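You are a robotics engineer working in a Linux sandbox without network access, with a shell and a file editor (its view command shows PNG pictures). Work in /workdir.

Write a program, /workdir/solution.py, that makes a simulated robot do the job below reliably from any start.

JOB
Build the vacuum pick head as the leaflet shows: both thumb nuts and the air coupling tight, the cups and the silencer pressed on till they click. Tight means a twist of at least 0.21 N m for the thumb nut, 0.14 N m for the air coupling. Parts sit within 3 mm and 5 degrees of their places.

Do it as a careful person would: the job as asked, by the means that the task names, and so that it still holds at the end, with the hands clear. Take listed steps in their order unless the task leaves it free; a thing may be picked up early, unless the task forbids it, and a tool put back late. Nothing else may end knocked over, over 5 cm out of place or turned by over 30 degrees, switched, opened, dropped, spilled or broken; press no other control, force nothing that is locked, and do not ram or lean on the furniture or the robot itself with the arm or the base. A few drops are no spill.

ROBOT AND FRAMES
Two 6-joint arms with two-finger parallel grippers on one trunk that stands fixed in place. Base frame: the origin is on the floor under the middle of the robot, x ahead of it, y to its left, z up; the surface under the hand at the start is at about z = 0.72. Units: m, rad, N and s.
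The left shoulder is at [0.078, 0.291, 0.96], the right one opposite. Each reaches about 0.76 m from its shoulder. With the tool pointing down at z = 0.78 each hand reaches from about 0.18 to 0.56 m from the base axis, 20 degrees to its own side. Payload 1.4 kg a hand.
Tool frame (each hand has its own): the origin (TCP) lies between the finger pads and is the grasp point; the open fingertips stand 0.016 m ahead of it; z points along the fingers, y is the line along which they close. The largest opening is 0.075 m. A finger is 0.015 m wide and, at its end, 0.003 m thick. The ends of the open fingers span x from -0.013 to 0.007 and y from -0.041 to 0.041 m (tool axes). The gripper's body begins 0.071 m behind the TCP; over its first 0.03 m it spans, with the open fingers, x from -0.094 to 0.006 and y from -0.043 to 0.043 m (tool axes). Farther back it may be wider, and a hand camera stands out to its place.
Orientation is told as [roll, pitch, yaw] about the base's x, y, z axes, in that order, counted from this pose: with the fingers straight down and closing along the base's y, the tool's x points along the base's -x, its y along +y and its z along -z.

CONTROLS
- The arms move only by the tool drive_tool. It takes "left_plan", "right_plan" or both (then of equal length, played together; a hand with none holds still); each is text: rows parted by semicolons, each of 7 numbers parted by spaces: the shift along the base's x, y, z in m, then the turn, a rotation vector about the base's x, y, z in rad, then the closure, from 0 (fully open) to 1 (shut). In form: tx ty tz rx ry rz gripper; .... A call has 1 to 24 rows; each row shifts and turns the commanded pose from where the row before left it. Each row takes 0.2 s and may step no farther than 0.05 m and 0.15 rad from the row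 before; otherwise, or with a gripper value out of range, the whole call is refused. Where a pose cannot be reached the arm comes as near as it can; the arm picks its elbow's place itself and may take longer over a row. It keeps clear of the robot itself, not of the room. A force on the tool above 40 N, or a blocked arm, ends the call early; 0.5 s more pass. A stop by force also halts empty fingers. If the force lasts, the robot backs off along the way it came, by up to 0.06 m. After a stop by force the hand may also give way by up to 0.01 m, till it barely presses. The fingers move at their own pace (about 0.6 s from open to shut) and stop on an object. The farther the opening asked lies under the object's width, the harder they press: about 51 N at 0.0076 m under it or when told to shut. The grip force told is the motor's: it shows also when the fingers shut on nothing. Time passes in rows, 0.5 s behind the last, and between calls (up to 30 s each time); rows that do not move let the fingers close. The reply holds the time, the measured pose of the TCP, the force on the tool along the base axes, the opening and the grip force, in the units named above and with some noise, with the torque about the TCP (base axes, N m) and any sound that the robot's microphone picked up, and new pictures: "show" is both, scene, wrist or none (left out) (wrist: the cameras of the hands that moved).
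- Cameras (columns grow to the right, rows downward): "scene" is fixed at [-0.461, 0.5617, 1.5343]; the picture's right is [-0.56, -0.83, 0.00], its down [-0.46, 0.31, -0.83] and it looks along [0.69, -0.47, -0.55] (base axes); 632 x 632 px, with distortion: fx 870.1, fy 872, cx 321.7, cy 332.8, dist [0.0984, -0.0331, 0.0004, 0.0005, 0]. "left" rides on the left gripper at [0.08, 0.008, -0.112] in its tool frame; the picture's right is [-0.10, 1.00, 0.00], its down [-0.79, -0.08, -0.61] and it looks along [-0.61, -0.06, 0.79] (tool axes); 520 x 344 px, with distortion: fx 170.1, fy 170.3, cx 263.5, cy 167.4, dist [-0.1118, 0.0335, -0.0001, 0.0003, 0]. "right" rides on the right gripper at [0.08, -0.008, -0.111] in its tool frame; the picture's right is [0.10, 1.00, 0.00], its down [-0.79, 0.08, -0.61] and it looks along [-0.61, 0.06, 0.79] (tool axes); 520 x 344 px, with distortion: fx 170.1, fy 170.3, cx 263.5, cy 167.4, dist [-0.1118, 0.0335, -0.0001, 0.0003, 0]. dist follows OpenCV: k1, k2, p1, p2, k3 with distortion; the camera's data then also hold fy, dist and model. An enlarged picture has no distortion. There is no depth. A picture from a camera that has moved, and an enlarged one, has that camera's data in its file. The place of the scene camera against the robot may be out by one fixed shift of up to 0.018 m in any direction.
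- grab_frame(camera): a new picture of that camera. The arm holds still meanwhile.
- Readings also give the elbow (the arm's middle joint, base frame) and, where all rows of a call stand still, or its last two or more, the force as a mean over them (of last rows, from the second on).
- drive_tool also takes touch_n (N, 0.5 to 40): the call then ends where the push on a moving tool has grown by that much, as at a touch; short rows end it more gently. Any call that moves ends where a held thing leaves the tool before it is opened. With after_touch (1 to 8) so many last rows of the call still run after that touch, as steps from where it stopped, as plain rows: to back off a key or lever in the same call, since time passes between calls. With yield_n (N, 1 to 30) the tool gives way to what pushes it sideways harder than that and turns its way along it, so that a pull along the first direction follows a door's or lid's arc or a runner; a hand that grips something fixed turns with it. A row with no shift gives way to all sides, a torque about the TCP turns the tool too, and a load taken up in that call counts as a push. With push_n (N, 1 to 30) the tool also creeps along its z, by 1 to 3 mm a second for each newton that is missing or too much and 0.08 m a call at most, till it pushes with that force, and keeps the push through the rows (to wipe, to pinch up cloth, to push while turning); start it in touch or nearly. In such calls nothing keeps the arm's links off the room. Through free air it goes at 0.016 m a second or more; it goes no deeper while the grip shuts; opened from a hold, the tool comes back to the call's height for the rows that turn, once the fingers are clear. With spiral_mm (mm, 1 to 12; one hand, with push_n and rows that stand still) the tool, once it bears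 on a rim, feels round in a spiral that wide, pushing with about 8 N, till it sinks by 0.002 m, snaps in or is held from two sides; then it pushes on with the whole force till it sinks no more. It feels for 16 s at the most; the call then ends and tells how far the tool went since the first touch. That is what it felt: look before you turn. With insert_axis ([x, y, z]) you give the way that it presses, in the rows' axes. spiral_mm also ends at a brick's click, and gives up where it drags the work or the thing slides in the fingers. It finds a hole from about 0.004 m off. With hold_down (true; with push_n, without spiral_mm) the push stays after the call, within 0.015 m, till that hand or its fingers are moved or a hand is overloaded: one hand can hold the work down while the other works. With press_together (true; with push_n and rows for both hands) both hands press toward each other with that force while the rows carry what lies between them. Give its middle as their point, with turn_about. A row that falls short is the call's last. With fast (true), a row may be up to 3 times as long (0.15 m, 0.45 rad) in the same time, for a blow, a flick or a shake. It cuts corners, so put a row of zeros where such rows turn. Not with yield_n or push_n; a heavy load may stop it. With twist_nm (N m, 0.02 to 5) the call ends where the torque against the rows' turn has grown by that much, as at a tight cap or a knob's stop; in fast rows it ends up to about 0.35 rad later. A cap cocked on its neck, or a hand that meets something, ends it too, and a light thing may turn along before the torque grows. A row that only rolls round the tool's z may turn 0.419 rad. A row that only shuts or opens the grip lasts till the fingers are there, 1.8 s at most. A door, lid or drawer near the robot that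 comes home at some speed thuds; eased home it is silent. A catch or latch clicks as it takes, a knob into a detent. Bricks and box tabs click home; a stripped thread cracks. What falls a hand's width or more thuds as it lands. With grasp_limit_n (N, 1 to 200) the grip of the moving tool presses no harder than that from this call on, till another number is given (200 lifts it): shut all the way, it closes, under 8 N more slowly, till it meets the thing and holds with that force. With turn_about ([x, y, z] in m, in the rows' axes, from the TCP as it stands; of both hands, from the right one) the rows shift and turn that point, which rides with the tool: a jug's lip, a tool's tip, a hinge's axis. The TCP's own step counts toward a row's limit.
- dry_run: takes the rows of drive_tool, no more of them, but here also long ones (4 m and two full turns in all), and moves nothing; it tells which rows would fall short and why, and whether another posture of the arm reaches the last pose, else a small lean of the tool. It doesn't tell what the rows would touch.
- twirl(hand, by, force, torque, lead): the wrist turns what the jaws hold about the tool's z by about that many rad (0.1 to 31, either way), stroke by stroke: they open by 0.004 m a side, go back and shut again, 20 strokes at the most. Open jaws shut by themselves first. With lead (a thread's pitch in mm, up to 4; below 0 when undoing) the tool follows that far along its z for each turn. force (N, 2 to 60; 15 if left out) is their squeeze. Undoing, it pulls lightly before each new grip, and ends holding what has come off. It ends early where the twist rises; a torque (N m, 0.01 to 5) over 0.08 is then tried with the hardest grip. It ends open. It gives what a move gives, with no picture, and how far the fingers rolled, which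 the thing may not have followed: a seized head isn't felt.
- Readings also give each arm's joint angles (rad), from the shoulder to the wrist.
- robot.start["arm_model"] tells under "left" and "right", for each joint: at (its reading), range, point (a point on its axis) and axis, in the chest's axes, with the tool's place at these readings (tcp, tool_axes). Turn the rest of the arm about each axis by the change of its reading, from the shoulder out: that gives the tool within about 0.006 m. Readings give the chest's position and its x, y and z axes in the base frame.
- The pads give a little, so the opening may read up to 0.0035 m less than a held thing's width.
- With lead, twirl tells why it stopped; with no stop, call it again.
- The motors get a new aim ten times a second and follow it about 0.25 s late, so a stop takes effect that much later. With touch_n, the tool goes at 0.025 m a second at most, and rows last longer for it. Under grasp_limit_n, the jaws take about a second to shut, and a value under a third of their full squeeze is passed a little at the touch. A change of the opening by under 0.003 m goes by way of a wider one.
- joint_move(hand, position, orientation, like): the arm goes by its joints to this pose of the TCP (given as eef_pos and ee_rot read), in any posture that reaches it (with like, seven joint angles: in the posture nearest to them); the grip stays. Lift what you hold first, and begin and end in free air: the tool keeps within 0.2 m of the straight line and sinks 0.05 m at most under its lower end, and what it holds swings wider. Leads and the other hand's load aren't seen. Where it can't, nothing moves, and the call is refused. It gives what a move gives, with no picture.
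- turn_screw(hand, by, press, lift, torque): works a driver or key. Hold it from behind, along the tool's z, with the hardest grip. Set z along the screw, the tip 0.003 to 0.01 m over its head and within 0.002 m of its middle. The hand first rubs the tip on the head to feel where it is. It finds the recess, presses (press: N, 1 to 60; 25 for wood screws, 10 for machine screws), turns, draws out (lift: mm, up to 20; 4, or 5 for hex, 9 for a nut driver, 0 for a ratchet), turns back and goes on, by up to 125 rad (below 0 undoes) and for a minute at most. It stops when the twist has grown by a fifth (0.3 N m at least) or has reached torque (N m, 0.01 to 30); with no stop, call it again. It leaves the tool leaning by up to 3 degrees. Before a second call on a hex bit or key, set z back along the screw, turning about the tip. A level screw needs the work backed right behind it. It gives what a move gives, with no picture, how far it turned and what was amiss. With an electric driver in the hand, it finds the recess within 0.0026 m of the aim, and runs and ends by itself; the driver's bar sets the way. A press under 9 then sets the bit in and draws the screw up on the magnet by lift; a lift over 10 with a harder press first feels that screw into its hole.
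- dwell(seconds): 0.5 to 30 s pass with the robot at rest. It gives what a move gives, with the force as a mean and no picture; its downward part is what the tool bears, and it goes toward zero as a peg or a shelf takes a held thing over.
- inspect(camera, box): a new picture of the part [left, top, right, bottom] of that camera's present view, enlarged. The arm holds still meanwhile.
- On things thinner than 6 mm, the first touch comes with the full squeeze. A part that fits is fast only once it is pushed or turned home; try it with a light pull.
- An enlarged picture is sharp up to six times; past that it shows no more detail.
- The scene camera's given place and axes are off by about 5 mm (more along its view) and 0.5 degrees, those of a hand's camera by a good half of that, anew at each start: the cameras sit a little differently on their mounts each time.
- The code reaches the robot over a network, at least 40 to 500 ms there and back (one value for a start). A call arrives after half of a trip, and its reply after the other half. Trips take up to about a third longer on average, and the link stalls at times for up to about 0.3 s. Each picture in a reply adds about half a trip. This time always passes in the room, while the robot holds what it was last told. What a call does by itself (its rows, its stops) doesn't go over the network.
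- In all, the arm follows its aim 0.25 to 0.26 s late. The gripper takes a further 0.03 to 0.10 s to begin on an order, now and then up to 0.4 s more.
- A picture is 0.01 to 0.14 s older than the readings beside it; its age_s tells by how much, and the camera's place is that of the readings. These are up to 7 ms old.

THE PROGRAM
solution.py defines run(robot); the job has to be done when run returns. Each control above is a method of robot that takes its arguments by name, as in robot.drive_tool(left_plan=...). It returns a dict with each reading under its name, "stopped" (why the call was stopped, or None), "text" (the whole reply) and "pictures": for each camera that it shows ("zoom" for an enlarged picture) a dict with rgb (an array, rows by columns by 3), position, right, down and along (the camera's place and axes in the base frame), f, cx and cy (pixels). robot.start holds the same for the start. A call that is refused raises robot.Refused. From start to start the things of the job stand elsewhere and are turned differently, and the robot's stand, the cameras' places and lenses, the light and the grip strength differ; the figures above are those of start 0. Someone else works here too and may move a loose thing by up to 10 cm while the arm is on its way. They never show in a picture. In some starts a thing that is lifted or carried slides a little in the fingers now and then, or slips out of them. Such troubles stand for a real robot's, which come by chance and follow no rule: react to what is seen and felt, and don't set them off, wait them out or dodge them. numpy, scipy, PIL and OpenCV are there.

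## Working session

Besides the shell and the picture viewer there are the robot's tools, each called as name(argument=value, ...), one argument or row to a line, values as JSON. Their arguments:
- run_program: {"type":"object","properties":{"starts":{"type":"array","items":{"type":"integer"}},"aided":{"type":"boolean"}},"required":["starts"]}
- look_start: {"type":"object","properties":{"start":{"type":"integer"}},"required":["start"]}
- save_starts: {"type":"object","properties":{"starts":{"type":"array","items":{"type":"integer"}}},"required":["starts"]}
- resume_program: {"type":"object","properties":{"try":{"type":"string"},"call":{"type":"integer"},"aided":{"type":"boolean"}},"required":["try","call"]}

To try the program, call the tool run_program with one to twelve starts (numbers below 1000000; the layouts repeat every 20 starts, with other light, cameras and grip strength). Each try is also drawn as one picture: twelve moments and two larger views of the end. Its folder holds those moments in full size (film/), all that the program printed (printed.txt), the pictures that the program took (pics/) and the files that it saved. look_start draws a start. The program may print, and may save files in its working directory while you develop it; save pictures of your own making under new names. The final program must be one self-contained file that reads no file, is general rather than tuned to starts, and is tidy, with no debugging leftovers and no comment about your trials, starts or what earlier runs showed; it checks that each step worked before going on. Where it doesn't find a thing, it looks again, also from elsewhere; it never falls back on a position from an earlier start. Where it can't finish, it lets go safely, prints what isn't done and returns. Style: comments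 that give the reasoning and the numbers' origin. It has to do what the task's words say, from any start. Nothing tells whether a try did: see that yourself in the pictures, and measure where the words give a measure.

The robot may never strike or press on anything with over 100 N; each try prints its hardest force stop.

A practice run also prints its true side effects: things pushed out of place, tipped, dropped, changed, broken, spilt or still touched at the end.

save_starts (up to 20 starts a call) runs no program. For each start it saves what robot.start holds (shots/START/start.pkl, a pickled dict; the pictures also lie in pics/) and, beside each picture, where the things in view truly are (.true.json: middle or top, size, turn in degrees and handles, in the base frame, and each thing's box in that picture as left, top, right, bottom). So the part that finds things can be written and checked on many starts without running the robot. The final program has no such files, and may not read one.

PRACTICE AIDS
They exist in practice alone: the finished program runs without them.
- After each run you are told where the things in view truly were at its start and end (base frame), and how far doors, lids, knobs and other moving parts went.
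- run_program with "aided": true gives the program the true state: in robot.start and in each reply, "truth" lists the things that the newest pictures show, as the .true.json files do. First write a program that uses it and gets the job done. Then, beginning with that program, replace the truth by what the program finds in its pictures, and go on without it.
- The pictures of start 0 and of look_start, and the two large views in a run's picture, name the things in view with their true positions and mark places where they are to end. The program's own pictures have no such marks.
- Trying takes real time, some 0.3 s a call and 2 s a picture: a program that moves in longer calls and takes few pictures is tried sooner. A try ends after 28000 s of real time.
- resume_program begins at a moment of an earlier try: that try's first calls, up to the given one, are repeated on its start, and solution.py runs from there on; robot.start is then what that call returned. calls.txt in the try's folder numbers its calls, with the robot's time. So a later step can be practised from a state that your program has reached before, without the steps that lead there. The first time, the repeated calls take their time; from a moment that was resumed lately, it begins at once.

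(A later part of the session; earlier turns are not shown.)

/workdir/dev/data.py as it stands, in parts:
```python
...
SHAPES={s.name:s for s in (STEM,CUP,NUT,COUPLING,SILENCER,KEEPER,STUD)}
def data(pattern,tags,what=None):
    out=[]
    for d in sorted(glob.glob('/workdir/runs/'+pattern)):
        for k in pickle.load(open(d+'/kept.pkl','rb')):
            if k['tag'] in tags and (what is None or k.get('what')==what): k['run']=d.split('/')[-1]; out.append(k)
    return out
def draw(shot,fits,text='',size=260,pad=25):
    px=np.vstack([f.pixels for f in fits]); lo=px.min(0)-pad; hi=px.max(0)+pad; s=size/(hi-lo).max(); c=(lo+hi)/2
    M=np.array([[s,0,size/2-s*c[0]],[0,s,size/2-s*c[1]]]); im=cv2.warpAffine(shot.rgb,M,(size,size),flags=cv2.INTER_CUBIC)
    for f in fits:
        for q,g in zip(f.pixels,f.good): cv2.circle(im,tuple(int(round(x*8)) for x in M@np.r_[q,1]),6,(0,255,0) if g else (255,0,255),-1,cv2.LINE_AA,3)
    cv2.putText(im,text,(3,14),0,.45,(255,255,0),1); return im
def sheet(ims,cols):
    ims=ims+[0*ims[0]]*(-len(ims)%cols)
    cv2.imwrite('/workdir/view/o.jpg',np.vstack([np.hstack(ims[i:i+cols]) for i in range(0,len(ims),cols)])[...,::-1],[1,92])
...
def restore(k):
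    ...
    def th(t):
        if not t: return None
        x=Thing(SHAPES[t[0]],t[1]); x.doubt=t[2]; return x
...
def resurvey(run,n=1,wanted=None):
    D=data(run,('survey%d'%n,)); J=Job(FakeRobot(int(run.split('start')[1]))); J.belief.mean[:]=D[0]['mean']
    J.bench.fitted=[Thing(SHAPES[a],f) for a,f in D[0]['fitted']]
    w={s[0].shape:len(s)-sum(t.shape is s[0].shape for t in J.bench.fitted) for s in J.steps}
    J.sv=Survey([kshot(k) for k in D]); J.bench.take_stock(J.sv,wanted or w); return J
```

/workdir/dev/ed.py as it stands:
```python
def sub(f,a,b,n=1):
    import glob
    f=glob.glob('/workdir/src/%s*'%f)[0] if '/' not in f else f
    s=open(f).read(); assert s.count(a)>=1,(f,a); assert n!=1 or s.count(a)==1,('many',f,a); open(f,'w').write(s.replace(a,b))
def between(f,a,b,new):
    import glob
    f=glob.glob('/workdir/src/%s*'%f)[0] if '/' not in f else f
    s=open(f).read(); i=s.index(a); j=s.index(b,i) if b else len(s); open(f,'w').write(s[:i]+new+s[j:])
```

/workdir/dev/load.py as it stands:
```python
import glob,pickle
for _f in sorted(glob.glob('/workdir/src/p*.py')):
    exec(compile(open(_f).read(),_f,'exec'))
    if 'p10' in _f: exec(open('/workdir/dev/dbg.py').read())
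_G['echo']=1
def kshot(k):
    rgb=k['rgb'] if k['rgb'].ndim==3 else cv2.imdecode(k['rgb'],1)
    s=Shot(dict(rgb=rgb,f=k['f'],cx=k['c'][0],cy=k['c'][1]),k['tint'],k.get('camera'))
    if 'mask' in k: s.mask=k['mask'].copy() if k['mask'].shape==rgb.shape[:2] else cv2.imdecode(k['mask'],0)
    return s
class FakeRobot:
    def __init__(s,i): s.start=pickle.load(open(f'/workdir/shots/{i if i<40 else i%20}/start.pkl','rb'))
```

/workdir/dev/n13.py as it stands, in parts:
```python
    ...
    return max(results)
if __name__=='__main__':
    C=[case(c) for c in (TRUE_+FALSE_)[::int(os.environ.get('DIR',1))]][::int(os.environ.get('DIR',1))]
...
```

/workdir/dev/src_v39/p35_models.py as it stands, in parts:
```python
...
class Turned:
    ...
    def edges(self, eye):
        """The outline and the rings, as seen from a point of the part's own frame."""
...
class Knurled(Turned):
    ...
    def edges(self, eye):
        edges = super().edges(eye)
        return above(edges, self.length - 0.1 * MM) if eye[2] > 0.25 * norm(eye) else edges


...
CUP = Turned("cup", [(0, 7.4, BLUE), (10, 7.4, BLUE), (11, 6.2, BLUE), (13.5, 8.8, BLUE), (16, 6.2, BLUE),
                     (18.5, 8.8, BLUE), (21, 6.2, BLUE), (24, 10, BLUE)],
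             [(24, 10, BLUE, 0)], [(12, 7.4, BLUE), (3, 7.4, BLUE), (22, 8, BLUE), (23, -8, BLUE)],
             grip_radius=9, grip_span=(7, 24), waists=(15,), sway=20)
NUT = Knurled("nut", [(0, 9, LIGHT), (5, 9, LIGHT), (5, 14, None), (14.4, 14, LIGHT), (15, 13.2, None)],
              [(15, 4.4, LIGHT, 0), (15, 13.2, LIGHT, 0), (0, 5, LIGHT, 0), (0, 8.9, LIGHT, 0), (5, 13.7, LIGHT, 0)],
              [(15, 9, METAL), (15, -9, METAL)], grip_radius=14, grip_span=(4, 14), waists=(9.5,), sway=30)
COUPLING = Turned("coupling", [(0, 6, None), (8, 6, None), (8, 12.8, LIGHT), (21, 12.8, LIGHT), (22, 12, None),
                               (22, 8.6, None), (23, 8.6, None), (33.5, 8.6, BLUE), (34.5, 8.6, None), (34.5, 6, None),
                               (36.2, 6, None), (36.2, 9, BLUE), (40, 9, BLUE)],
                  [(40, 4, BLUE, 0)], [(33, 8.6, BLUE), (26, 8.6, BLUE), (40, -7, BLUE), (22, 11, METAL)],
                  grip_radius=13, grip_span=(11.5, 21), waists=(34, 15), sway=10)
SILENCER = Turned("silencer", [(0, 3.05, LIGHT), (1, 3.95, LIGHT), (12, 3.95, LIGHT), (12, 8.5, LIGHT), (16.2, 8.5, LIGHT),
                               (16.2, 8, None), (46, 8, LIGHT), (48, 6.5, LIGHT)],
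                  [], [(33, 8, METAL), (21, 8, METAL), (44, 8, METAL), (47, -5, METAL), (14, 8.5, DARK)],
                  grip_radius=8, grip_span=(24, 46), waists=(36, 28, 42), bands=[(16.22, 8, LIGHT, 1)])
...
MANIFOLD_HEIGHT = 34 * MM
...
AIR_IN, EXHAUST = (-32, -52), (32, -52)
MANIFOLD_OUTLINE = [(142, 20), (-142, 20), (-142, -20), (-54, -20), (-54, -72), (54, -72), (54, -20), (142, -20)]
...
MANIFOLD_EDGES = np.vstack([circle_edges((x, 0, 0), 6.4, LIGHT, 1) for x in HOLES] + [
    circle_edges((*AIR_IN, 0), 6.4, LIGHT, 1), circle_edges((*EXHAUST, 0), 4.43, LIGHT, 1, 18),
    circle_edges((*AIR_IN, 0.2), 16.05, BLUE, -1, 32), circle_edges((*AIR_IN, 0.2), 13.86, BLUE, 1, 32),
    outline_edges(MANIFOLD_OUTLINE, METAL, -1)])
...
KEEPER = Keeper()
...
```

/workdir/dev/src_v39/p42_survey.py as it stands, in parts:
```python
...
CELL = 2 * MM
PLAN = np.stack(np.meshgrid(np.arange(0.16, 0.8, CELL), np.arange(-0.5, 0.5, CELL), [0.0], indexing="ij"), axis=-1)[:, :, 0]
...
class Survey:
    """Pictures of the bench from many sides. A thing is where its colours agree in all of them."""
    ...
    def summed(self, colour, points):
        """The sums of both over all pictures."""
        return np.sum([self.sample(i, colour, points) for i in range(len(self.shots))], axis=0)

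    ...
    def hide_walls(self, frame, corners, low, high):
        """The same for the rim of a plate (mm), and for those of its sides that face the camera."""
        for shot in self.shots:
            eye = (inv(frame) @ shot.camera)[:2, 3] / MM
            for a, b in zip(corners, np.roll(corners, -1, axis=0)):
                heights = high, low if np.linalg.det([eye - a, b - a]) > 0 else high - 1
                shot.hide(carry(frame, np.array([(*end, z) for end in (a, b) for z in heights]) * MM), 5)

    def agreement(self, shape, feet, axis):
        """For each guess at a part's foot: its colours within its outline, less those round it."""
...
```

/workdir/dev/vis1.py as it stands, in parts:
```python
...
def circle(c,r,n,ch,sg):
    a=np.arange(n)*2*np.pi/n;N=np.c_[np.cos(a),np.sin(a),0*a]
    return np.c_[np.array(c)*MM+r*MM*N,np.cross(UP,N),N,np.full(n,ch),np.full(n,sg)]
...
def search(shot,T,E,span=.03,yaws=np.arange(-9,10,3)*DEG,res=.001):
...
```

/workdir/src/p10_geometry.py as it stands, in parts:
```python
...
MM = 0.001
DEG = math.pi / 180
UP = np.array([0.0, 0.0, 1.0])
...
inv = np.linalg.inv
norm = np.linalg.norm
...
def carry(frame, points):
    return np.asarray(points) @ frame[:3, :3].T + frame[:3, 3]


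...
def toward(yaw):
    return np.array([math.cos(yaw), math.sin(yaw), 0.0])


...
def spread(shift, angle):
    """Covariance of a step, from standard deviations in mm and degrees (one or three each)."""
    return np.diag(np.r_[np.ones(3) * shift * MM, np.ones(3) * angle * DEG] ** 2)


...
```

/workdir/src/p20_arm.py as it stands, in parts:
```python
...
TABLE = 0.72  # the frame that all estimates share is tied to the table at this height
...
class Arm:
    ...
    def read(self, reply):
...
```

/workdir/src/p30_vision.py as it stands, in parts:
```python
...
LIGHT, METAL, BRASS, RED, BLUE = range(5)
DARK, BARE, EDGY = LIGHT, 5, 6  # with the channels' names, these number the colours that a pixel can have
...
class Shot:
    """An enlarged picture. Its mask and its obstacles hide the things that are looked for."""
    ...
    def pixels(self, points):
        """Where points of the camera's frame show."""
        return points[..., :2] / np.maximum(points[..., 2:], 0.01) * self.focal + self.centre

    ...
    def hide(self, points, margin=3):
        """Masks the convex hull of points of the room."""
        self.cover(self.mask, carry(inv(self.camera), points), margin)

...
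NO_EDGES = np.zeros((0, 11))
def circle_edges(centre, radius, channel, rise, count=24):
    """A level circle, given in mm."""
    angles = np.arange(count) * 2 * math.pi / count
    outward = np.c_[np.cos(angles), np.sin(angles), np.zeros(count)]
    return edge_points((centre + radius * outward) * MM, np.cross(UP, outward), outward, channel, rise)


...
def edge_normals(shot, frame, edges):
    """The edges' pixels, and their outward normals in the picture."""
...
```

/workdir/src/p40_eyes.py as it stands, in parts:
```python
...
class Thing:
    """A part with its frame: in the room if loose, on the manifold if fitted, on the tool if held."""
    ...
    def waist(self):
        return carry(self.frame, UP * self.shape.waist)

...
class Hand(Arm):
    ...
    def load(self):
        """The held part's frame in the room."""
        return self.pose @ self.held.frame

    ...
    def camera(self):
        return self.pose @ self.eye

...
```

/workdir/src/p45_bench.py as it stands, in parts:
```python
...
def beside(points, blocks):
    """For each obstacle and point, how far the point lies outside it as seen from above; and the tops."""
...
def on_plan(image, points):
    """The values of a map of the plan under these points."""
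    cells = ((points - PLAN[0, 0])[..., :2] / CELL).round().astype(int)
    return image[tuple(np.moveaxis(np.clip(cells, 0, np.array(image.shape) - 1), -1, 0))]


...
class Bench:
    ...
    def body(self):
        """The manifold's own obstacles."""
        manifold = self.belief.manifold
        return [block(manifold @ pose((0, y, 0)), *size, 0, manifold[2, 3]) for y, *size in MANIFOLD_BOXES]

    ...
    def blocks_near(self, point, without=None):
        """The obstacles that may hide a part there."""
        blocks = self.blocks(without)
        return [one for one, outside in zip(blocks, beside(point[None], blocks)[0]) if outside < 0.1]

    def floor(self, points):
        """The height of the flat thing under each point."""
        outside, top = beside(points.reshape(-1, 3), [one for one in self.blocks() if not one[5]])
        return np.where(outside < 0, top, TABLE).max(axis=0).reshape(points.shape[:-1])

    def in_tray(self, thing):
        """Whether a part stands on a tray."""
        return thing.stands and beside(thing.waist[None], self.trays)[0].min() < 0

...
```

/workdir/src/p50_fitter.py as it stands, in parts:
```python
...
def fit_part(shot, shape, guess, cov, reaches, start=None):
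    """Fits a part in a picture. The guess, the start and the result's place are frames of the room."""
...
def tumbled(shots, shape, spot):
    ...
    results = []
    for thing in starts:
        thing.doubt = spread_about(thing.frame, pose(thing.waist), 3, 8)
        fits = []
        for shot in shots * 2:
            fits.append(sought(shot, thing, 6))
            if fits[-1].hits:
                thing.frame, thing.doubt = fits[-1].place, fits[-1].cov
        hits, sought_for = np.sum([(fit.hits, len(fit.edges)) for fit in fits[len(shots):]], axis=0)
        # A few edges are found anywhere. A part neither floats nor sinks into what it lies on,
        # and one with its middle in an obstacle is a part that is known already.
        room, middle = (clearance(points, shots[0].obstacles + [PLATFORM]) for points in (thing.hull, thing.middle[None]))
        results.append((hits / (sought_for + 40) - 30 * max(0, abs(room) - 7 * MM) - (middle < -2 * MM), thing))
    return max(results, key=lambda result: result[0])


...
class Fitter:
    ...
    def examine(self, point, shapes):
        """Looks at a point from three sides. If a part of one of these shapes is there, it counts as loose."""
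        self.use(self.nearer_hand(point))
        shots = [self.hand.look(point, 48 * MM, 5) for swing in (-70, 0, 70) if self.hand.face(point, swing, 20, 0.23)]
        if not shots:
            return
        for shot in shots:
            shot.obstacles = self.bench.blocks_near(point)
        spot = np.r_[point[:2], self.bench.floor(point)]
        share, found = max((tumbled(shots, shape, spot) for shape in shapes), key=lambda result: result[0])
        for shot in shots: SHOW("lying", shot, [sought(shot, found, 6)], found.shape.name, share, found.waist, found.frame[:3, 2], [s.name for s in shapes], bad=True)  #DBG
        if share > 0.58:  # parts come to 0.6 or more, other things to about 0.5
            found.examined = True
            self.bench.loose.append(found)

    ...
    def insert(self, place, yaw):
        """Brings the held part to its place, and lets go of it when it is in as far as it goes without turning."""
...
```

View /workdir/runs/043_start68/film.png

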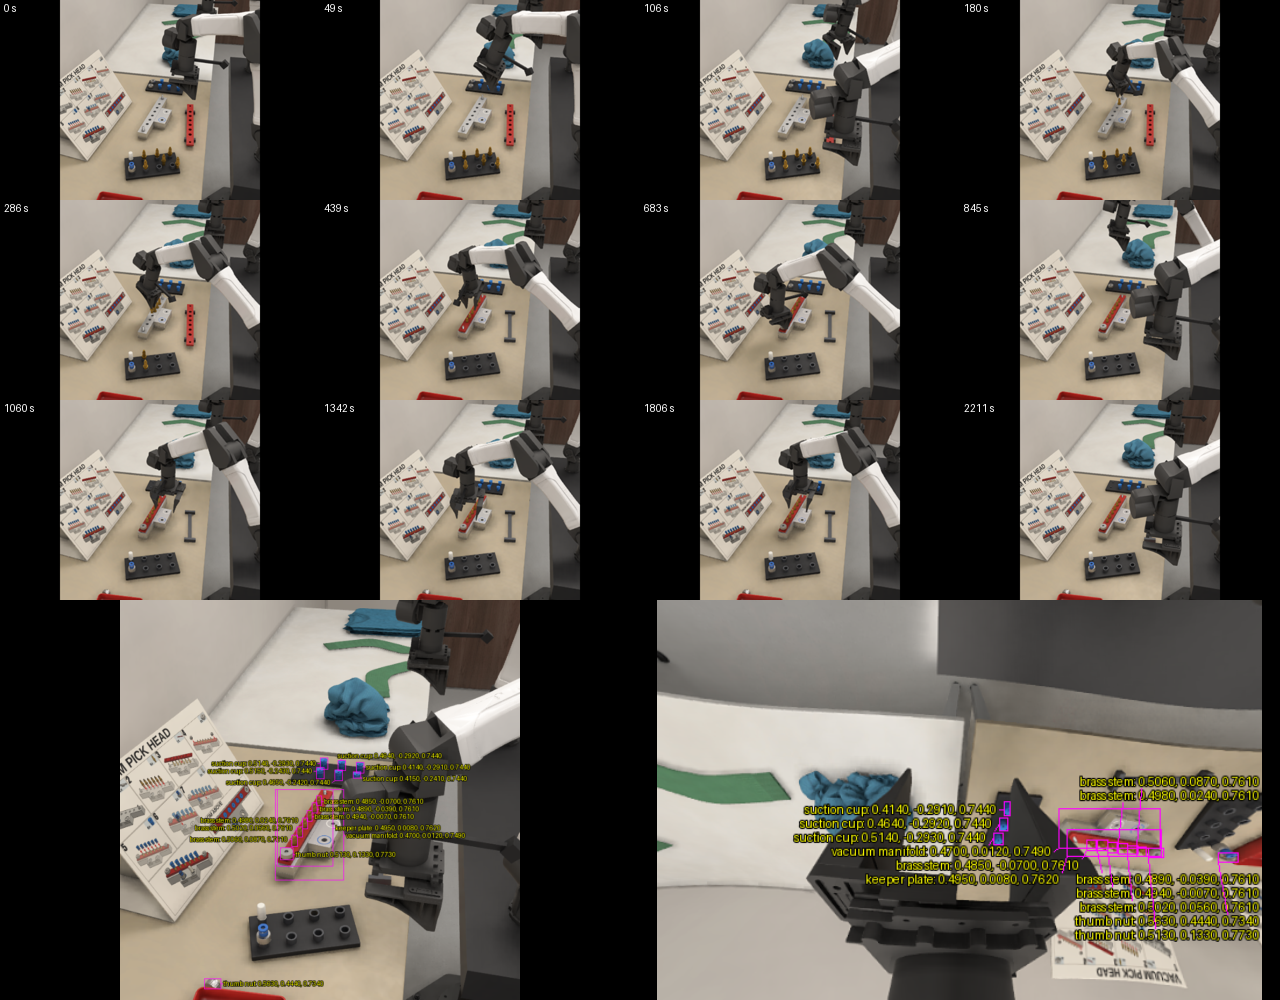

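```bash
cd /workdir && cat > dev/n33.py <<'E'
import sys
exec(open('/workdir/dev/data.py').read())
run='043_start68'; p=np.array([.563,.444,.72]); ims=[]
for n in (3,4,5):
    J=resurvey(run,n,Counter({NUT:1,CUP:6,COUPLING:1,SILENCER:1})); sv=Survey([kshot(k) for k in data(run,('survey%d'%n,))])
    print(n,[(t.shape.name,t.waist.round(3).tolist(),round(float(getattr(t,'score',1)),2)) for t in J.bench.loose if t.shape is NUT], 'inland',on_plan(J.bench.inland,p[None]))
    for s,c in zip(sv.shots,sv.colours):
        q=s.pixels(carry(inv(s.camera),p+UP*.014))
        if not ((q>0)&(q<s.mask.shape[::-1])).all(): continue
        M=np.array([[2,0,80-2*q[0]],[0,2,80-2*q[1]]])
        a=cv2.warpAffine(s.rgb,M,(160,160)); b=cv2.warpAffine(np.uint8(255*np.dstack([c[DARK],c[METAL],c[BARE]])),M,(160,160))
        ims.append(np.vstack([a,b]))
    g=(np.mgrid[-20:21:2,-20:21:2,0:1].reshape(3,-1).T*MM+p+UP*.014); print(max(sv.agreement(NUT,g,toward(a*DEG)).max() for a in range(0,360,15)))
sheet(ims,len(ims))
a=cv2.imread('view/o.jpg'); b=cv2.imread(sorted(glob.glob('runs/043_start68/v0578*'))[0]); 
w=np.uint8(np.dstack([J.bench.inland>0,np.clip((J.bench.walls-TABLE)*20,0,1),J.sv.summed(BARE,PLAN+UP*TABLE)[1]/5])*255)[::-1,::-1]
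H=max(a.shape[1],1040); pad=lambda x,W: np.pad(x,((0,0),(0,W-x.shape[1]),(0,0)))
b=cv2.resize(b,(484,320)); cv2.imwrite('view/o.jpg',np.vstack([pad(a,H),pad(np.hstack([b,w]),H)]))
E
python3 dev/n33.py
```

```text
3 [('nut', [0.642, -0.088, 0.734], 0.57)] inland [0.]
0.36176524062951404
4 [('nut', [0.517, -0.019, 0.734], 0.78)] inland [0.]
0.25497909846405187
5 [('nut', [0.674, 0.224, 0.729], 0.56)] inland [0.01]
0.4993900126910192
```

View /workdir/view/o.jpg

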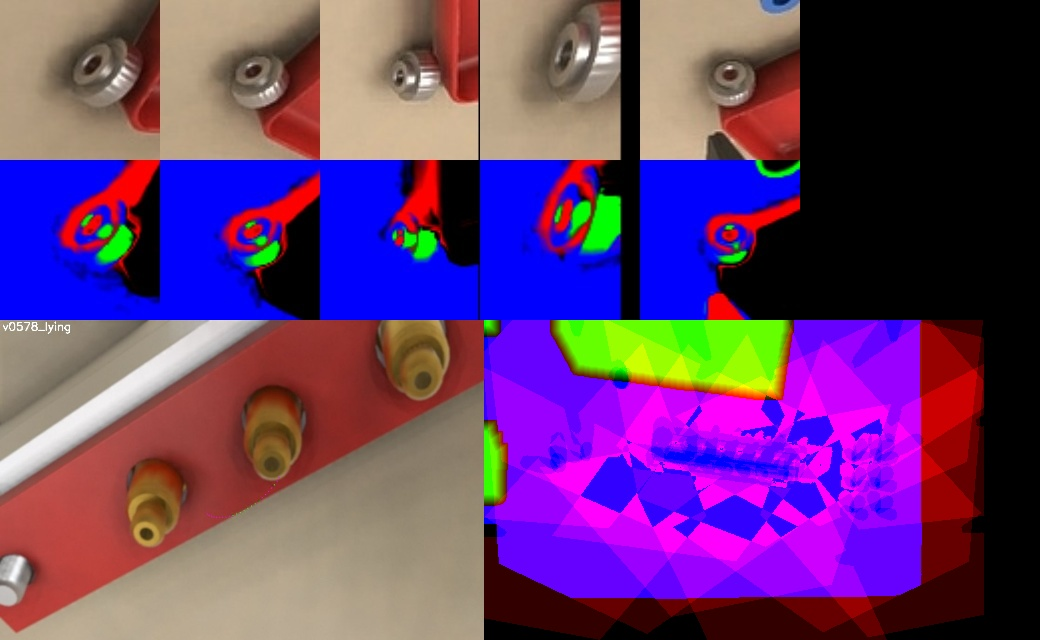

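```bash
cd /workdir; cat dev/e24.py; for d in runs/0[34]*_start*; do n=$(grep -c "stock " $d/trace.txt 2>/dev/null); if [ "${n:-0}" -gt 1 ]; then echo -n "${d:5}:$n "; fi; done; echo; grep -h "DROP" runs/04[01]*/trace.txt | head -5 | cut -c1-200
```

```text
import random
_insert = Fitter.insert
def _dropping(self, place, yaw):
    R = _G.setdefault('R', random.Random(int(self.origin[0, 3] * 1e6)))
    hand = self.hand
    if R.random() < {'stem': .25, 'keeper': .4, 'nut': .8, 'cup': .4, 'coupling': .8, 'silencer': .8}[place.shape.name] and not hasattr(place, 'dropped'):
        place.dropped = True
        a, b = hand.pose, hand.holding(flat_pose(*self.seat(place).frame[:3, 3], yaw))
        u = R.uniform(0, 1.0)
        p = a[:3, 3] * (1 - u) + b[:3, 3] * u; p[2] = R.uniform(.84, .875)
        g = gap(a, b)[3:]
        t = pose(p, turn(g * u) @ a[:3, :3])
        if place.shape is not KEEPER: t = t @ pose(axes=turn((0, R.uniform(-.4, .4), 0)))
        hand.travel(hand.eased(t))
        SAY('DROP', place.shape.name, hand.pose[:3, 3])
        Arm.drive(hand, [], opening=.06, still=2)
        hand.grip(0)
    return _insert(self, place, yaw)
Fitter.insert = _dropping
def _fill(self, place):
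    if not place.thing:
        self.insert(place, self.fetch(place))
    if place.shape in TIGHT:
        self.hand.face(self.seat(place).waist, 0, 45, 0.2)
    height = self.height_over_seat(place)
    if height > (place.depth - 2 * MM if place.shape in TIGHT else 2.2 * MM):
        raise Trouble(f"{place} stands {height / MM:.0f} mm too high")
    place.thing.frame = place.frame @ pose(UP * max(height, 0) * (place.shape in TIGHT))
    place.done = True
    DONE(self, place, height)
Job.fill = _fill
_persist = Job.persist
def _p(self, action, place=None):
    for attempt in range(4):
        try:
            if attempt:
                self.recover(place, 1)
            return action()
        except Trouble as trouble:
            print(f"Not yet: {trouble}.")
            SAY("TROUBLE", trouble, [(t['centre'], t['yaw'], t['tilt']) for t in _TRUTH[0] or [] if place and place.shape.name in t['name'] and t['tilt'] > 10]); STATE(self, trouble)
    print('GIVEN UP', place); SAY('GIVEN UP', place)
    if place is None or place.shape is KEEPER: raise Trouble('given up')
    self.back_off()
    if self.hand.held: self.lay_aside(self.hand)
Job.persist = _p
031_start26:6 031_start30:3 031_start39:6 034_start24:6 034_start25:6 034_start26:2 034_start28:6 034_start33:6 034_start39:2 035_start28:12 035_start35:6 035_start36:13 035_start39:12 037_start24:2 037_start26:4 038_start21:19 038_start26:16 038_start30:8 038_start35:11 042_start54:3 042_start58:2 043_start68:6 043_start71:6 
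```

```bash
cd /workdir && for d in runs/03[1458]*_start* runs/042_start5[48]; do python3 - $d <<'E'
import sys,re
d=sys.argv[1]; n=0; cur=None; out=[]
try: L=open(d+'/trace.txt').read().split('\n')
except: sys.exit()
for l in L:
    m=re.match(r'\[(\d+) \d+s\] (DROP|TROUBLE the) (\w+)',l)
    if m and (m[2]=='DROP' or 'slipped' in l) and cur!=m[3]: cur=m[3]; out.append('| '+cur+':')
    if re.match(r'\[\d+ \d+s\] stock',l):
        n+=1
        if cur: 
            s=re.search(cur+r':(\d)',l); out.append('s%d=%s%s'%(n,s and s[1],re.sub(r'array|[\(\)\' ]','',l.split('lying')[1])[:32] if cur=='nut' else ''))
    if 'DONE' in l and cur: out.append('ok'); cur=None
    if 'GIVEN' in l and cur: out.append('GIVENUP'); cur=None
if out: print(d[5:],' '.join(out))
E
done
```

```text
034_start24 | coupling: s2=0 s3=0 s4=0 s5=0 s6=0
034_start28 | keeper: s3=0 s4=1 s5=0 s6=0
035_start28 | stem: s2=1 ok | nut: s3=1[] s4=1[nut,[0.5,-0.06,0.74],[0.99,-0.1 s5=1[nut,[0.46,-0.11,0.78],[-0.99,0. GIVENUP | cup: s6=6 ok | coupling: s10=1 s11=0 GIVENUP | silencer: s12=1 ok
035_start35 | stem: s2=2 ok | stem: s3=0 s4=1 ok | nut: s5=2[nut,[0.47,-0.18,0.78],[0.98,-0. s6=2[nut,[0.41,0.24,0.75],[0.68,-0.7 GIVENUP
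035_start36 | stem: s2=2 ok | stem: s3=1 ok | nut: s4=2[nut,[0.62,-0.07,0.73],[0.81,0.2 ok | cup: s8=4 ok | cup: s9=2 ok | coupling: s10=1 ok | silencer: s11=0 s12=0 s13=1 GIVENUP
035_start39 | stem: s2=1 ok | nut: s3=1[silencer,[0.63,0.27,0.73],[-0.9 ok | cup: s7=5 ok | coupling: s8=0 s9=1 ok
038_start21 | stem: s2=3 ok | stem: s3=2 s4=2 s5=2 GIVENUP | keeper: s9=1 ok | nut: s10=2[nut,[0.58,-0.25,0.73],[0.15,-0. ok | nut: s11=1[stem,[0.5,0.1,0.73],[0.37,0.92, s12=1[stem,[0.35,-0.29,0.73],[-0.08,0 s13=1[stem,[0.5,0.1,0.73],[0.37,0.92, GIVENUP | cup: s15=6 s16=6 GIVENUP | cup: s17=5 GIVENUP | cup: GIVENUP | cup: GIVENUP | coupling: s18=0 GIVENUP | silencer: s19=1 ok
038_start26 | stem: s2=3 ok | stem: s3=2 ok | stem: s4=1 ok | keeper: s5=1 ok | nut: s6=2[nut,[0.51,-0.13,0.73],[-0.99,0. ok | cup: s10=6 ok | cup: s11=4 ok | cup: s12=2 ok | cup: s13=1 ok | coupling: s14=1 s15=1 s16=1 GIVENUP
038_start30 | stem: s2=2 ok | nut: s3=2[nut,[0.44,-0.05,0.72],[-0.01,0. ok | nut: s4=1[nut,[0.49,-0.02,0.72],[-0.01,0. ok | cup: s5=4 ok | coupling: s6=1 ok | silencer: s7=1 s8=1 ok
038_start35 | nut: s2=2[] ok | nut: s3=1[nut,[0.53,-0.1,0.73],[0.99,-0.0 s4=0[] s5=0[] GIVENUP | cup: s6=6 ok | cup: s7=5 ok | coupling: s8=1 s9=0 s10=0 GIVENUP | silencer: s11=1 ok
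042_start54 | keeper: s2=1 ok
042_start58 | nut: s2=1[] ok
```

```bash
cd /workdir && cat > dev/n34.py <<'E'
import sys
exec(open('/workdir/dev/data.py').read())
ims=[]
for n in (549,578,803,865):
  for k in data('043_start68',('lying',)):
    if k['n']==n:
        s=kshot(k); e=NUT.edges(inv(k['frame'])[:3,3]); px=s.pixels(carry(k['frame'],e[:,:3]))
        class F: pixels=px; good=np.ones(len(px),bool)
        ims.append(draw(s,[F],str(n),240,50))
sheet(ims,5)
E
python3 dev/n34.py; sed -n 76,207p src/p30*
```

```text
                 np.broadcast_to(channel, count), np.broadcast_to(rise, count)]


NO_EDGES = np.zeros((0, 11))


def circle_edges(centre, radius, channel, rise, count=24):
    """A level circle, given in mm."""
    angles = np.arange(count) * 2 * math.pi / count
    outward = np.c_[np.cos(angles), np.sin(angles), np.zeros(count)]
    return edge_points((centre + radius * outward) * MM, np.cross(UP, outward), outward, channel, rise)


def line_edges(first, last, outward, channel, rise, pitch=3):
    """A straight edge, given in mm."""
    first, last = np.array(first, float), np.array(last, float)
    count = max(1, int(norm(last - first) / pitch))
    share = (np.arange(count)[:, None] + 0.5) / count
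    return edge_points((first + share * (last - first)) * MM, unit(last - first), outward, channel, rise)


def moved_edges(frame, edges):
    axes = frame[:3, :3].T
    return np.c_[carry(frame, edges[:, :3]), edges[:, 3:6] @ axes, edges[:, 6:9] @ axes, edges[:, 9:]]


def above(edges, height):
    return edges[edges[:, 2] > height]


def flattened(edges, eye):
    """The edges, moved along the lines of sight into the plane z = 0."""
    drop = lambda points: eye + (points - eye) * eye[2] / (eye[2] - points[:, 2:])
    points = drop(edges[:, :3])
    along = unit(drop(edges[:, :3] + 1e-4 * edges[:, 3:6]) - points)
    across = np.cross(along, UP)
    across *= np.sign((across * (drop(edges[:, :3] + 1e-4 * edges[:, 6:9]) - points)).sum(axis=1, keepdims=True))
    return np.c_[points, along, across, edges[:, 9:]]


def unmasked(shot, frame, edges, mask):
    """The edges that lie in the picture and are not hidden."""
    pixels = shot.pixels(carry(frame, edges[:, :3]))
    return edges[map_coordinates(mask, pixels[:, ::-1].T, order=0, cval=1) == 0]


def edge_normals(shot, frame, edges):
    """The edges' pixels, and their outward normals in the picture."""
    seen = moved_edges(frame, edges)
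    pixels = shot.pixels(seen[:, :3])
    along = unit(shot.pixels(seen[:, :3] + 1e-4 * seen[:, 3:6]) - pixels)
    normals = np.c_[along[:, 1], -along[:, 0]]
    outward = shot.pixels(seen[:, :3] + 1e-4 * seen[:, 6:9]) - pixels
    return pixels, normals * np.where((outward * normals).sum(axis=1) < 0, -1, 1)[:, None]


def nearest_steps(shot, edges, pixels, normals, reach):
    """Along each normal, the offset of the best step within reach, and whether there is one."""
    offsets = np.arange(-reach - 1.5, reach + 1.6, 0.5)
    values = shot.sample(edges[:, 9:10], pixels[:, None] + offsets[:, None] * normals[:, None])
    slopes = np.nan_to_num(values[:, 2:] - values[:, :-2])
    slopes = np.where(edges[:, 10:] == 0, np.abs(slopes), slopes * edges[:, 10:])
    before, here, after = slopes[:, :-2], slopes[:, 1:-1], slopes[:, 2:]
    offsets = offsets[2:-2]
    peaks = np.where((here >= before) & (here >= after), here, 0)
    best = np.arange(len(edges)), (peaks / (1 + (offsets / reach) ** 2)).argmax(axis=1)
    between = 0.25 * (before[best] - after[best]) / np.minimum(before[best] - 2 * here[best] + after[best], -1e-6)
    return offsets[best[1]] + np.clip(between, -0.5, 0.5), peaks[best] > 0.012  # the grain stays below that


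class Fit:
    """The pose (in the camera's frame) at which a model's edges lie on the picture's.

    model(frame) gives the edges that show at that pose. The search along the edges' normals
    narrows through the reaches (pixels), and the guess with its covariance counts as a prior.
    """

    def __init__(self, shot, guess, cov, model, reaches, start=None):
        self.frame = guess if start is None else start
        self.edges, self.information, self.hits, self.share = NO_EDGES, np.zeros((6, 6)), 0, 0.0
        prior = inv(cov)
        self.guess, self.prior = guess, cov  #DBG
        for reach in reaches:
            edges = model(self.frame)
            if len(edges) < 8:
                return
            pixels, normals = edge_normals(shot, self.frame, edges)
            offsets, found = nearest_steps(shot, edges, pixels, normals, reach)
            targets = pixels + normals * offsets[:, None]
            for _ in range(3):
                points = carry(self.frame, edges[:, :3])
                pixels = shot.pixels(points)
                misses = ((targets - pixels) * normals).sum(axis=1)
                by_shift = np.c_[normals * shot.focal, -((pixels - shot.centre) * normals).sum(axis=1)]
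                by_shift = by_shift / np.maximum(points[:, 2:], 0.01) @ self.frame[:3, :3]
                jacobian = np.c_[by_shift, np.cross(edges[:, :3], by_shift)]
                weights = found / (1 + (2.5 * misses / reach) ** 2) ** 2
                information = jacobian.T @ (jacobian * weights[:, None])
                pull = jacobian.T @ (weights * misses) - prior @ step_between(guess, self.frame)
                self.frame = nudge(self.frame, np.linalg.solve(information + prior, pull))
        self.edges, self.good = edges, found & (np.abs(misses) < 1.2)
        self.information, self.hits, self.share = information, int(self.good.sum()), self.good.mean()
        self.cov = inv(information + prior)
        self.pixels = pixels  #DBG


def search_plane(shot, plane, edges, span, yaws, cell):
    """The level pose, near that of the plane, where a flat model's edges agree best with the picture.

    The picture is redrawn as seen from straight above, so that a shift is a plain correlation.
    Returns the mean agreement (up to 1) and the pose in the camera's frame.
    """
    half = int(norm(edges[:, :2], axis=1).max() / cell) + 2
    grid = np.arange(-half - int(span / cell), half + int(span / cell) + 1) * cell
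    x, y = np.meshgrid(grid, grid)
    source = shot.pixels(carry(plane, np.stack([x, y, 0 * x], axis=-1))).astype(np.float32)
    redraw = lambda image: cv2.remap(image, source, None, cv2.INTER_LINEAR)
    valid = cv2.erode(redraw(1 - shot.mask), np.ones((5, 5)))
    slopes = {}
    for channel in np.unique(edges[:, 9]).astype(int):
        above = cv2.GaussianBlur(redraw(shot.channels[channel]), (0, 0), 1.3)
        slope = np.dstack([cv2.Sobel(above, -1, 1, 0), cv2.Sobel(above, -1, 0, 1)]) / 8
        strong = 0.04 if channel == LIGHT else 0.02  # slopes beyond this count all the same
        slopes[channel] = slope * (valid / (norm(slope, axis=2) + strong))[..., None]
    best = -1, None
    for yaw in yaws:
        turned = moved_edges(flat_pose(0, 0, 0, yaw), edges)
        columns, rows = (turned[:, :2] / cell).round().astype(int).T + half
        agreement = 0
        for channel, slope in slopes.items():
            template = np.zeros((2 * half + 1, 2 * half + 1, 2), np.float32)
            np.add.at(template, (rows, columns), turned[:, 6:8] * turned[:, 10:] * (turned[:, 9:10] == channel))
```

View /workdir/view/o.jpg

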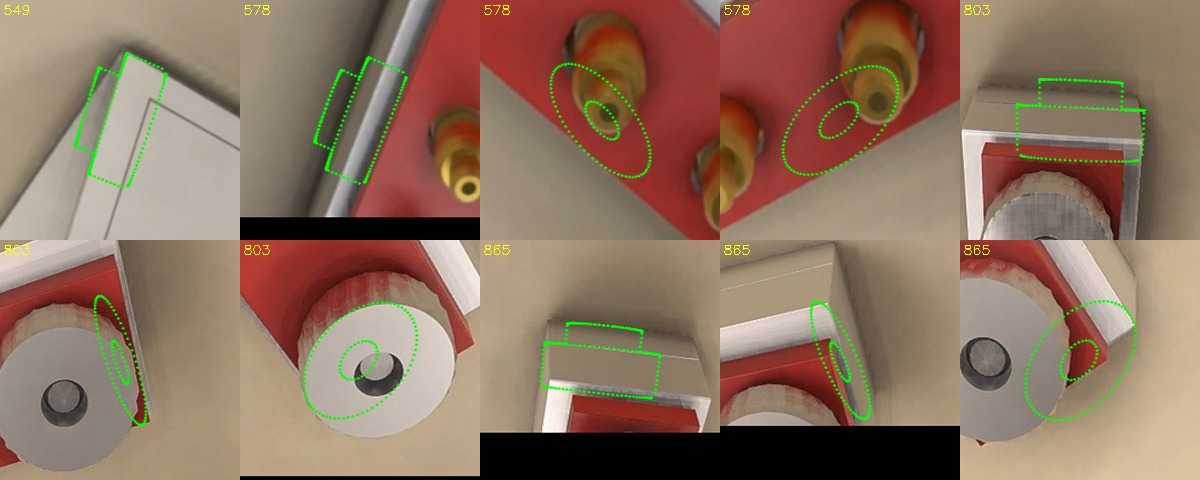

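```bash
cd /workdir && cat > dev/n35.py <<'E'
import sys,scipy.linalg
exec(open('/workdir/dev/data.py').read())
_G['echo']=0
G=[]
for d in sorted(glob.glob('/workdir/runs/03[578]_start*')+glob.glob('/workdir/runs/039_start*')+glob.glob('/workdir/runs/04*_start*')):
    try: K=pickle.load(open(d+'/kept.pkl','rb'))
    except: continue
    run=d.split('/')[-1]; S=[k for k in K if k['tag']=='state']; ns=sorted(set(k['n'] for k in K if k['tag']=='lying'))
    for n in ns:
        ks=[k for k in K if k['tag']=='lying' and k['n']==n]; st=min(S,key=lambda s:abs(s['n']-n)+200*(s['n']<n)); st['run']=run
        try: J=restore(st)
        except Exception as e: continue
        shape=SHAPES[ks[0]['what']]; th=Thing(shape,ks[0]['camera']@ks[0]['frame'])
        J.bench.loose=[t for t in J.bench.loose if norm(t.middle-th.middle)>.015]
        J.bench.fitted=[Thing(SHAPES[a],f) for a,f in ks[0]['fitted']]
        shots=[kshot(k) for k in ks]; fits=[]
        for s,k in zip(shots,ks):
            s.obstacles=J.bench.blocks_near(th.middle)
            fits.append(fit_part(s,shape,s.camera@k['frame'],spread(.3,.5),(3,2,2)))
        hits,tot=np.sum([(f.hits,len(f.edges)) for f in fits],0); w=[]
        for s,f in zip(shots,fits):
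            if len(f.edges)<8: w.append(0); continue
            _,nn=edge_normals(s,f.frame,f.edges)
            w.append(len(f.edges)*scipy.linalg.eigh(nn[f.good].T@nn[f.good],nn.T@nn+1e-3*np.eye(2))[0][0])
        if hits/(tot+40)>.44:
            i=int(np.argmax([f.hits for f in fits]))
            G.append((hits/(tot+40),sum(w)/(tot+40),shape.name,run,n,[f.hits for f in fits],draw(shots[i],[fits[i]],'',130,30)))
pickle.dump(G,open('/workdir/view/G.pkl','wb')); print(len(G))
G=[g for g in G if g[0]<.72]; G.sort(key=lambda g:g[1]); ims=[]
for g in G:
    im=g[6].copy(); cv2.putText(im,'%.2f %.2f'%g[:2],(2,12),0,.42,(255,255,0),1); ims.append(im)
print(len(G)); sheet(ims[:120],12)
E
time python3 dev/n35.py
```

```text
237
120
real	0m23.024s
user	0m22.211s
sys	0m0.784s
```

View /workdir/view/o.jpg

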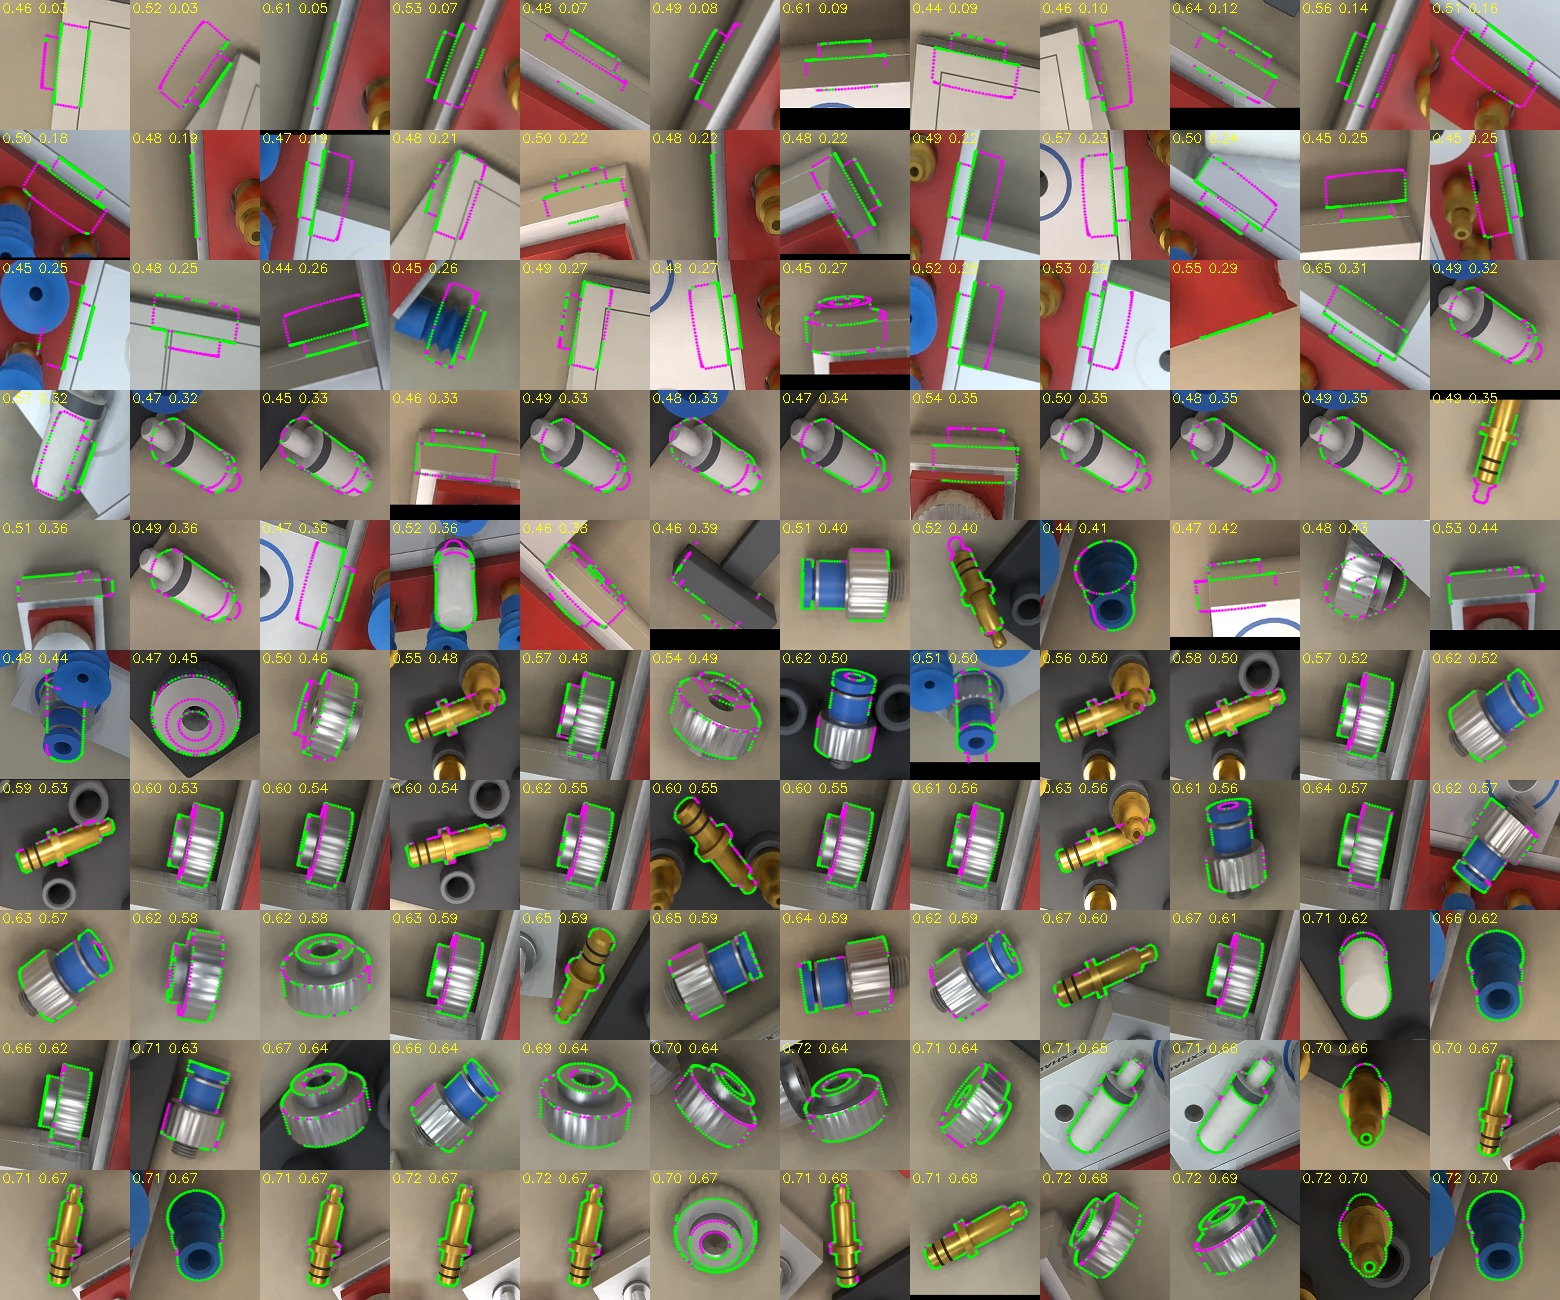

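```bash
cd /workdir && python3 - <<'E'
import sys; sys.path.insert(0,'dev')
from ed import *
sub('p30','''        self.edges, self.information, self.hits, self.share = NO_EDGES, np.zeros((6, 6)), 0, 0.0
''','''        self.edges, self.information, self.hits, self.share, self.least_share = NO_EDGES, np.zeros((6, 6)), 0, 0.0, 0.0
''')
sub('p30','''        self.cov = inv(information + prior)
''','''        self.cov = inv(information + prior)
        # Straight edges are found along anything straight, so the share in the worst direction tells more.
        kept = normals[self.good]
        self.least_share = np.linalg.eigvals(inv(normals.T @ normals + np.eye(2)) @ kept.T @ kept).real.min()
''')
sub('p50','''np.sum([(fit.hits, len(fit.edges)) for fit in fits[len(shots):]], axis=0)''','''np.sum([(fit.least_share * len(fit.edges), len(fit.edges)) for fit in fits[len(shots):]], axis=0)''')
sub('p50','''if share > 0.58:  # parts come to 0.6 or more, other things to about 0.5''','''if share > 0.48:  # parts come to 0.5 or more, other things to 0.44 at most''')
E
cat > dev/n36.py <<'E'
import sys
exec(open('/workdir/dev/data.py').read())
_G['echo']=0
CASES=[('043_start68',(3,4,5),(.563,.444)),('038_start35',(3,4,5),(.53,-.1)),('035_start36',(4,),(.62,-.07)),('038_start26',(6,),(.51,-.13)),('038_start30',(3,),(.44,-.05)),('038_start30',(4,),(.49,-.02)),
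 ('038_start21',(10,),(.58,-.25)),('038_start21',(11,12,13,18),None),('035_start36',(11,12),None),('038_start35',(9,10),None),('034_start24',(2,3),None),('035_start39',(8,),None)]
def maps(run,n):
    J=resurvey(run,n,None); sv=J.sv; B=J.bench; manifold=J.belief.manifold; floor=B.floor(PLAN)
    sv.hide_walls(manifold, np.array(MANIFOLD_OUTLINE), -MANIFOLD_HEIGHT / MM, 0)
    return J
out={}
for run,ns,p in CASES:
    for n in (1,)+ns:
        if (run,n) in out: continue
        D=data(run,('survey%d'%n,)); st=[s for s in data(run,('state',)) if s['n']>=D[0]['n'] and s['why']=='survey'][0]
        J=restore(st); shots=[kshot(k) for k in D]; B=J.bench; J.belief.mean[:]=D[0]['mean']
        B.loose=[t for t in B.loose if B.in_tray(t) or t.shape is KEEPER]
        sv=Survey(shots); manifold=J.belief.manifold; floor=B.floor(PLAN)
        for thing in B.fitted:
            if thing.shape is KEEPER: sv.hide_walls(manifold, KEEPER.outline, 0, 12)
            else: sv.hide(carry(manifold, np.maximum(carry(thing.frame, thing.shape.hull), (-1, -1, 0))))
        for t in B.loose: sv.hide(t.hull)
        sv.hide_walls(manifold, np.array(MANIFOLD_OUTLINE), -MANIFOLD_HEIGHT / MM, 0)
        for point in np.vstack([MANIFOLD_EDGES, circle_edges((*EXHAUST, 0), 15, LIGHT, 0, 32)])[:, :3]:
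            sv.hide(carry(manifold, point + 2 * MM * np.vstack([np.eye(3), -np.eye(3)])))
        out[run,n]=dict(sv=sv,B=B,floor=floor,p=p if n>1 else None)
        for s in shots: s.channels=s.channels[:1].copy()
        sv.colours=[{EDGY:c[EDGY].copy(),BARE:c[BARE].copy()} for c in sv.colours]
        pickle.dump(dict(shots=[(s.rgb,s.channels,s.mask,s.camera,s.focal,s.centre) for s in shots],colours=sv.colours,floor=floor,inland=B.inland,p=p if n>1 else None,near=beside(PLAN.reshape(-1, 3), B.body())[0].min(axis=0).reshape(floor.shape),
          trays=beside(PLAN.reshape(-1, 3), B.trays)[0].min(axis=0).reshape(floor.shape)),open('/workdir/view/c_%s_%02d.pkl'%(run,n),'wb')); out[run,n]=1
E
time python3 dev/n36.py; cat > dev/n37.py <<'E'
import sys
exec(open('/workdir/dev/data.py').read())
def load(f):
    d=pickle.load(open(f,'rb')); sv=Survey.__new__(Survey); sv.shots=[]; sv.colours=d['colours']
    for rgb,ch,mask,cam,fo,ce in d['shots']:
        s=Shot.__new__(Shot); s.rgb,s.channels,s.mask,s.camera,s.focal,s.centre=rgb,ch,mask,cam,fo,ce; sv.shots.append(s)
    d['sv']=sv; return d
def emap(d):
    edgy,seen=(cv2.GaussianBlur(i,(0,0),3.5) for i in d['sv'].summed(EDGY,PLAN+np.multiply.outer(d['floor']+10*MM,UP)))
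    return edgy/(seen+1),seen
if __name__=='__main__':
  ims=[]
  for f in sorted(glob.glob('/workdir/view/c_*.pkl')):
    d=load(f)
    if f.endswith('_01.pkl'): base=d; b,bs=emap(d); continue
    e,s=emap(d); sc=(e-cv2.dilate(b,np.ones((5,5))))*(cv2.dilate(np.uint8(base['inland']>0),np.ones((9,9)))>0)
    im=np.uint8(np.clip(np.dstack([e*2,sc*5,b*2]),0,1)*255); im=np.ascontiguousarray(im)
    if d['p']: cv2.circle(im,(int((d['p'][1]+.5)/CELL),int((d['p'][0]-.16)/CELL)),14,(255,255,255),1)
    im=np.ascontiguousarray(im[::-1,::-1]); cv2.putText(im,f[-18:-4],(3,14),0,.5,(255,255,0),1); ims.append(cv2.resize(im,None,fx=.75,fy=.75,interpolation=cv2.INTER_AREA))
  sheet(ims,4)
E
python3 dev/n37.py
```

```text
real	0m16.387s
user	0m12.939s
sys	0m3.552s
```

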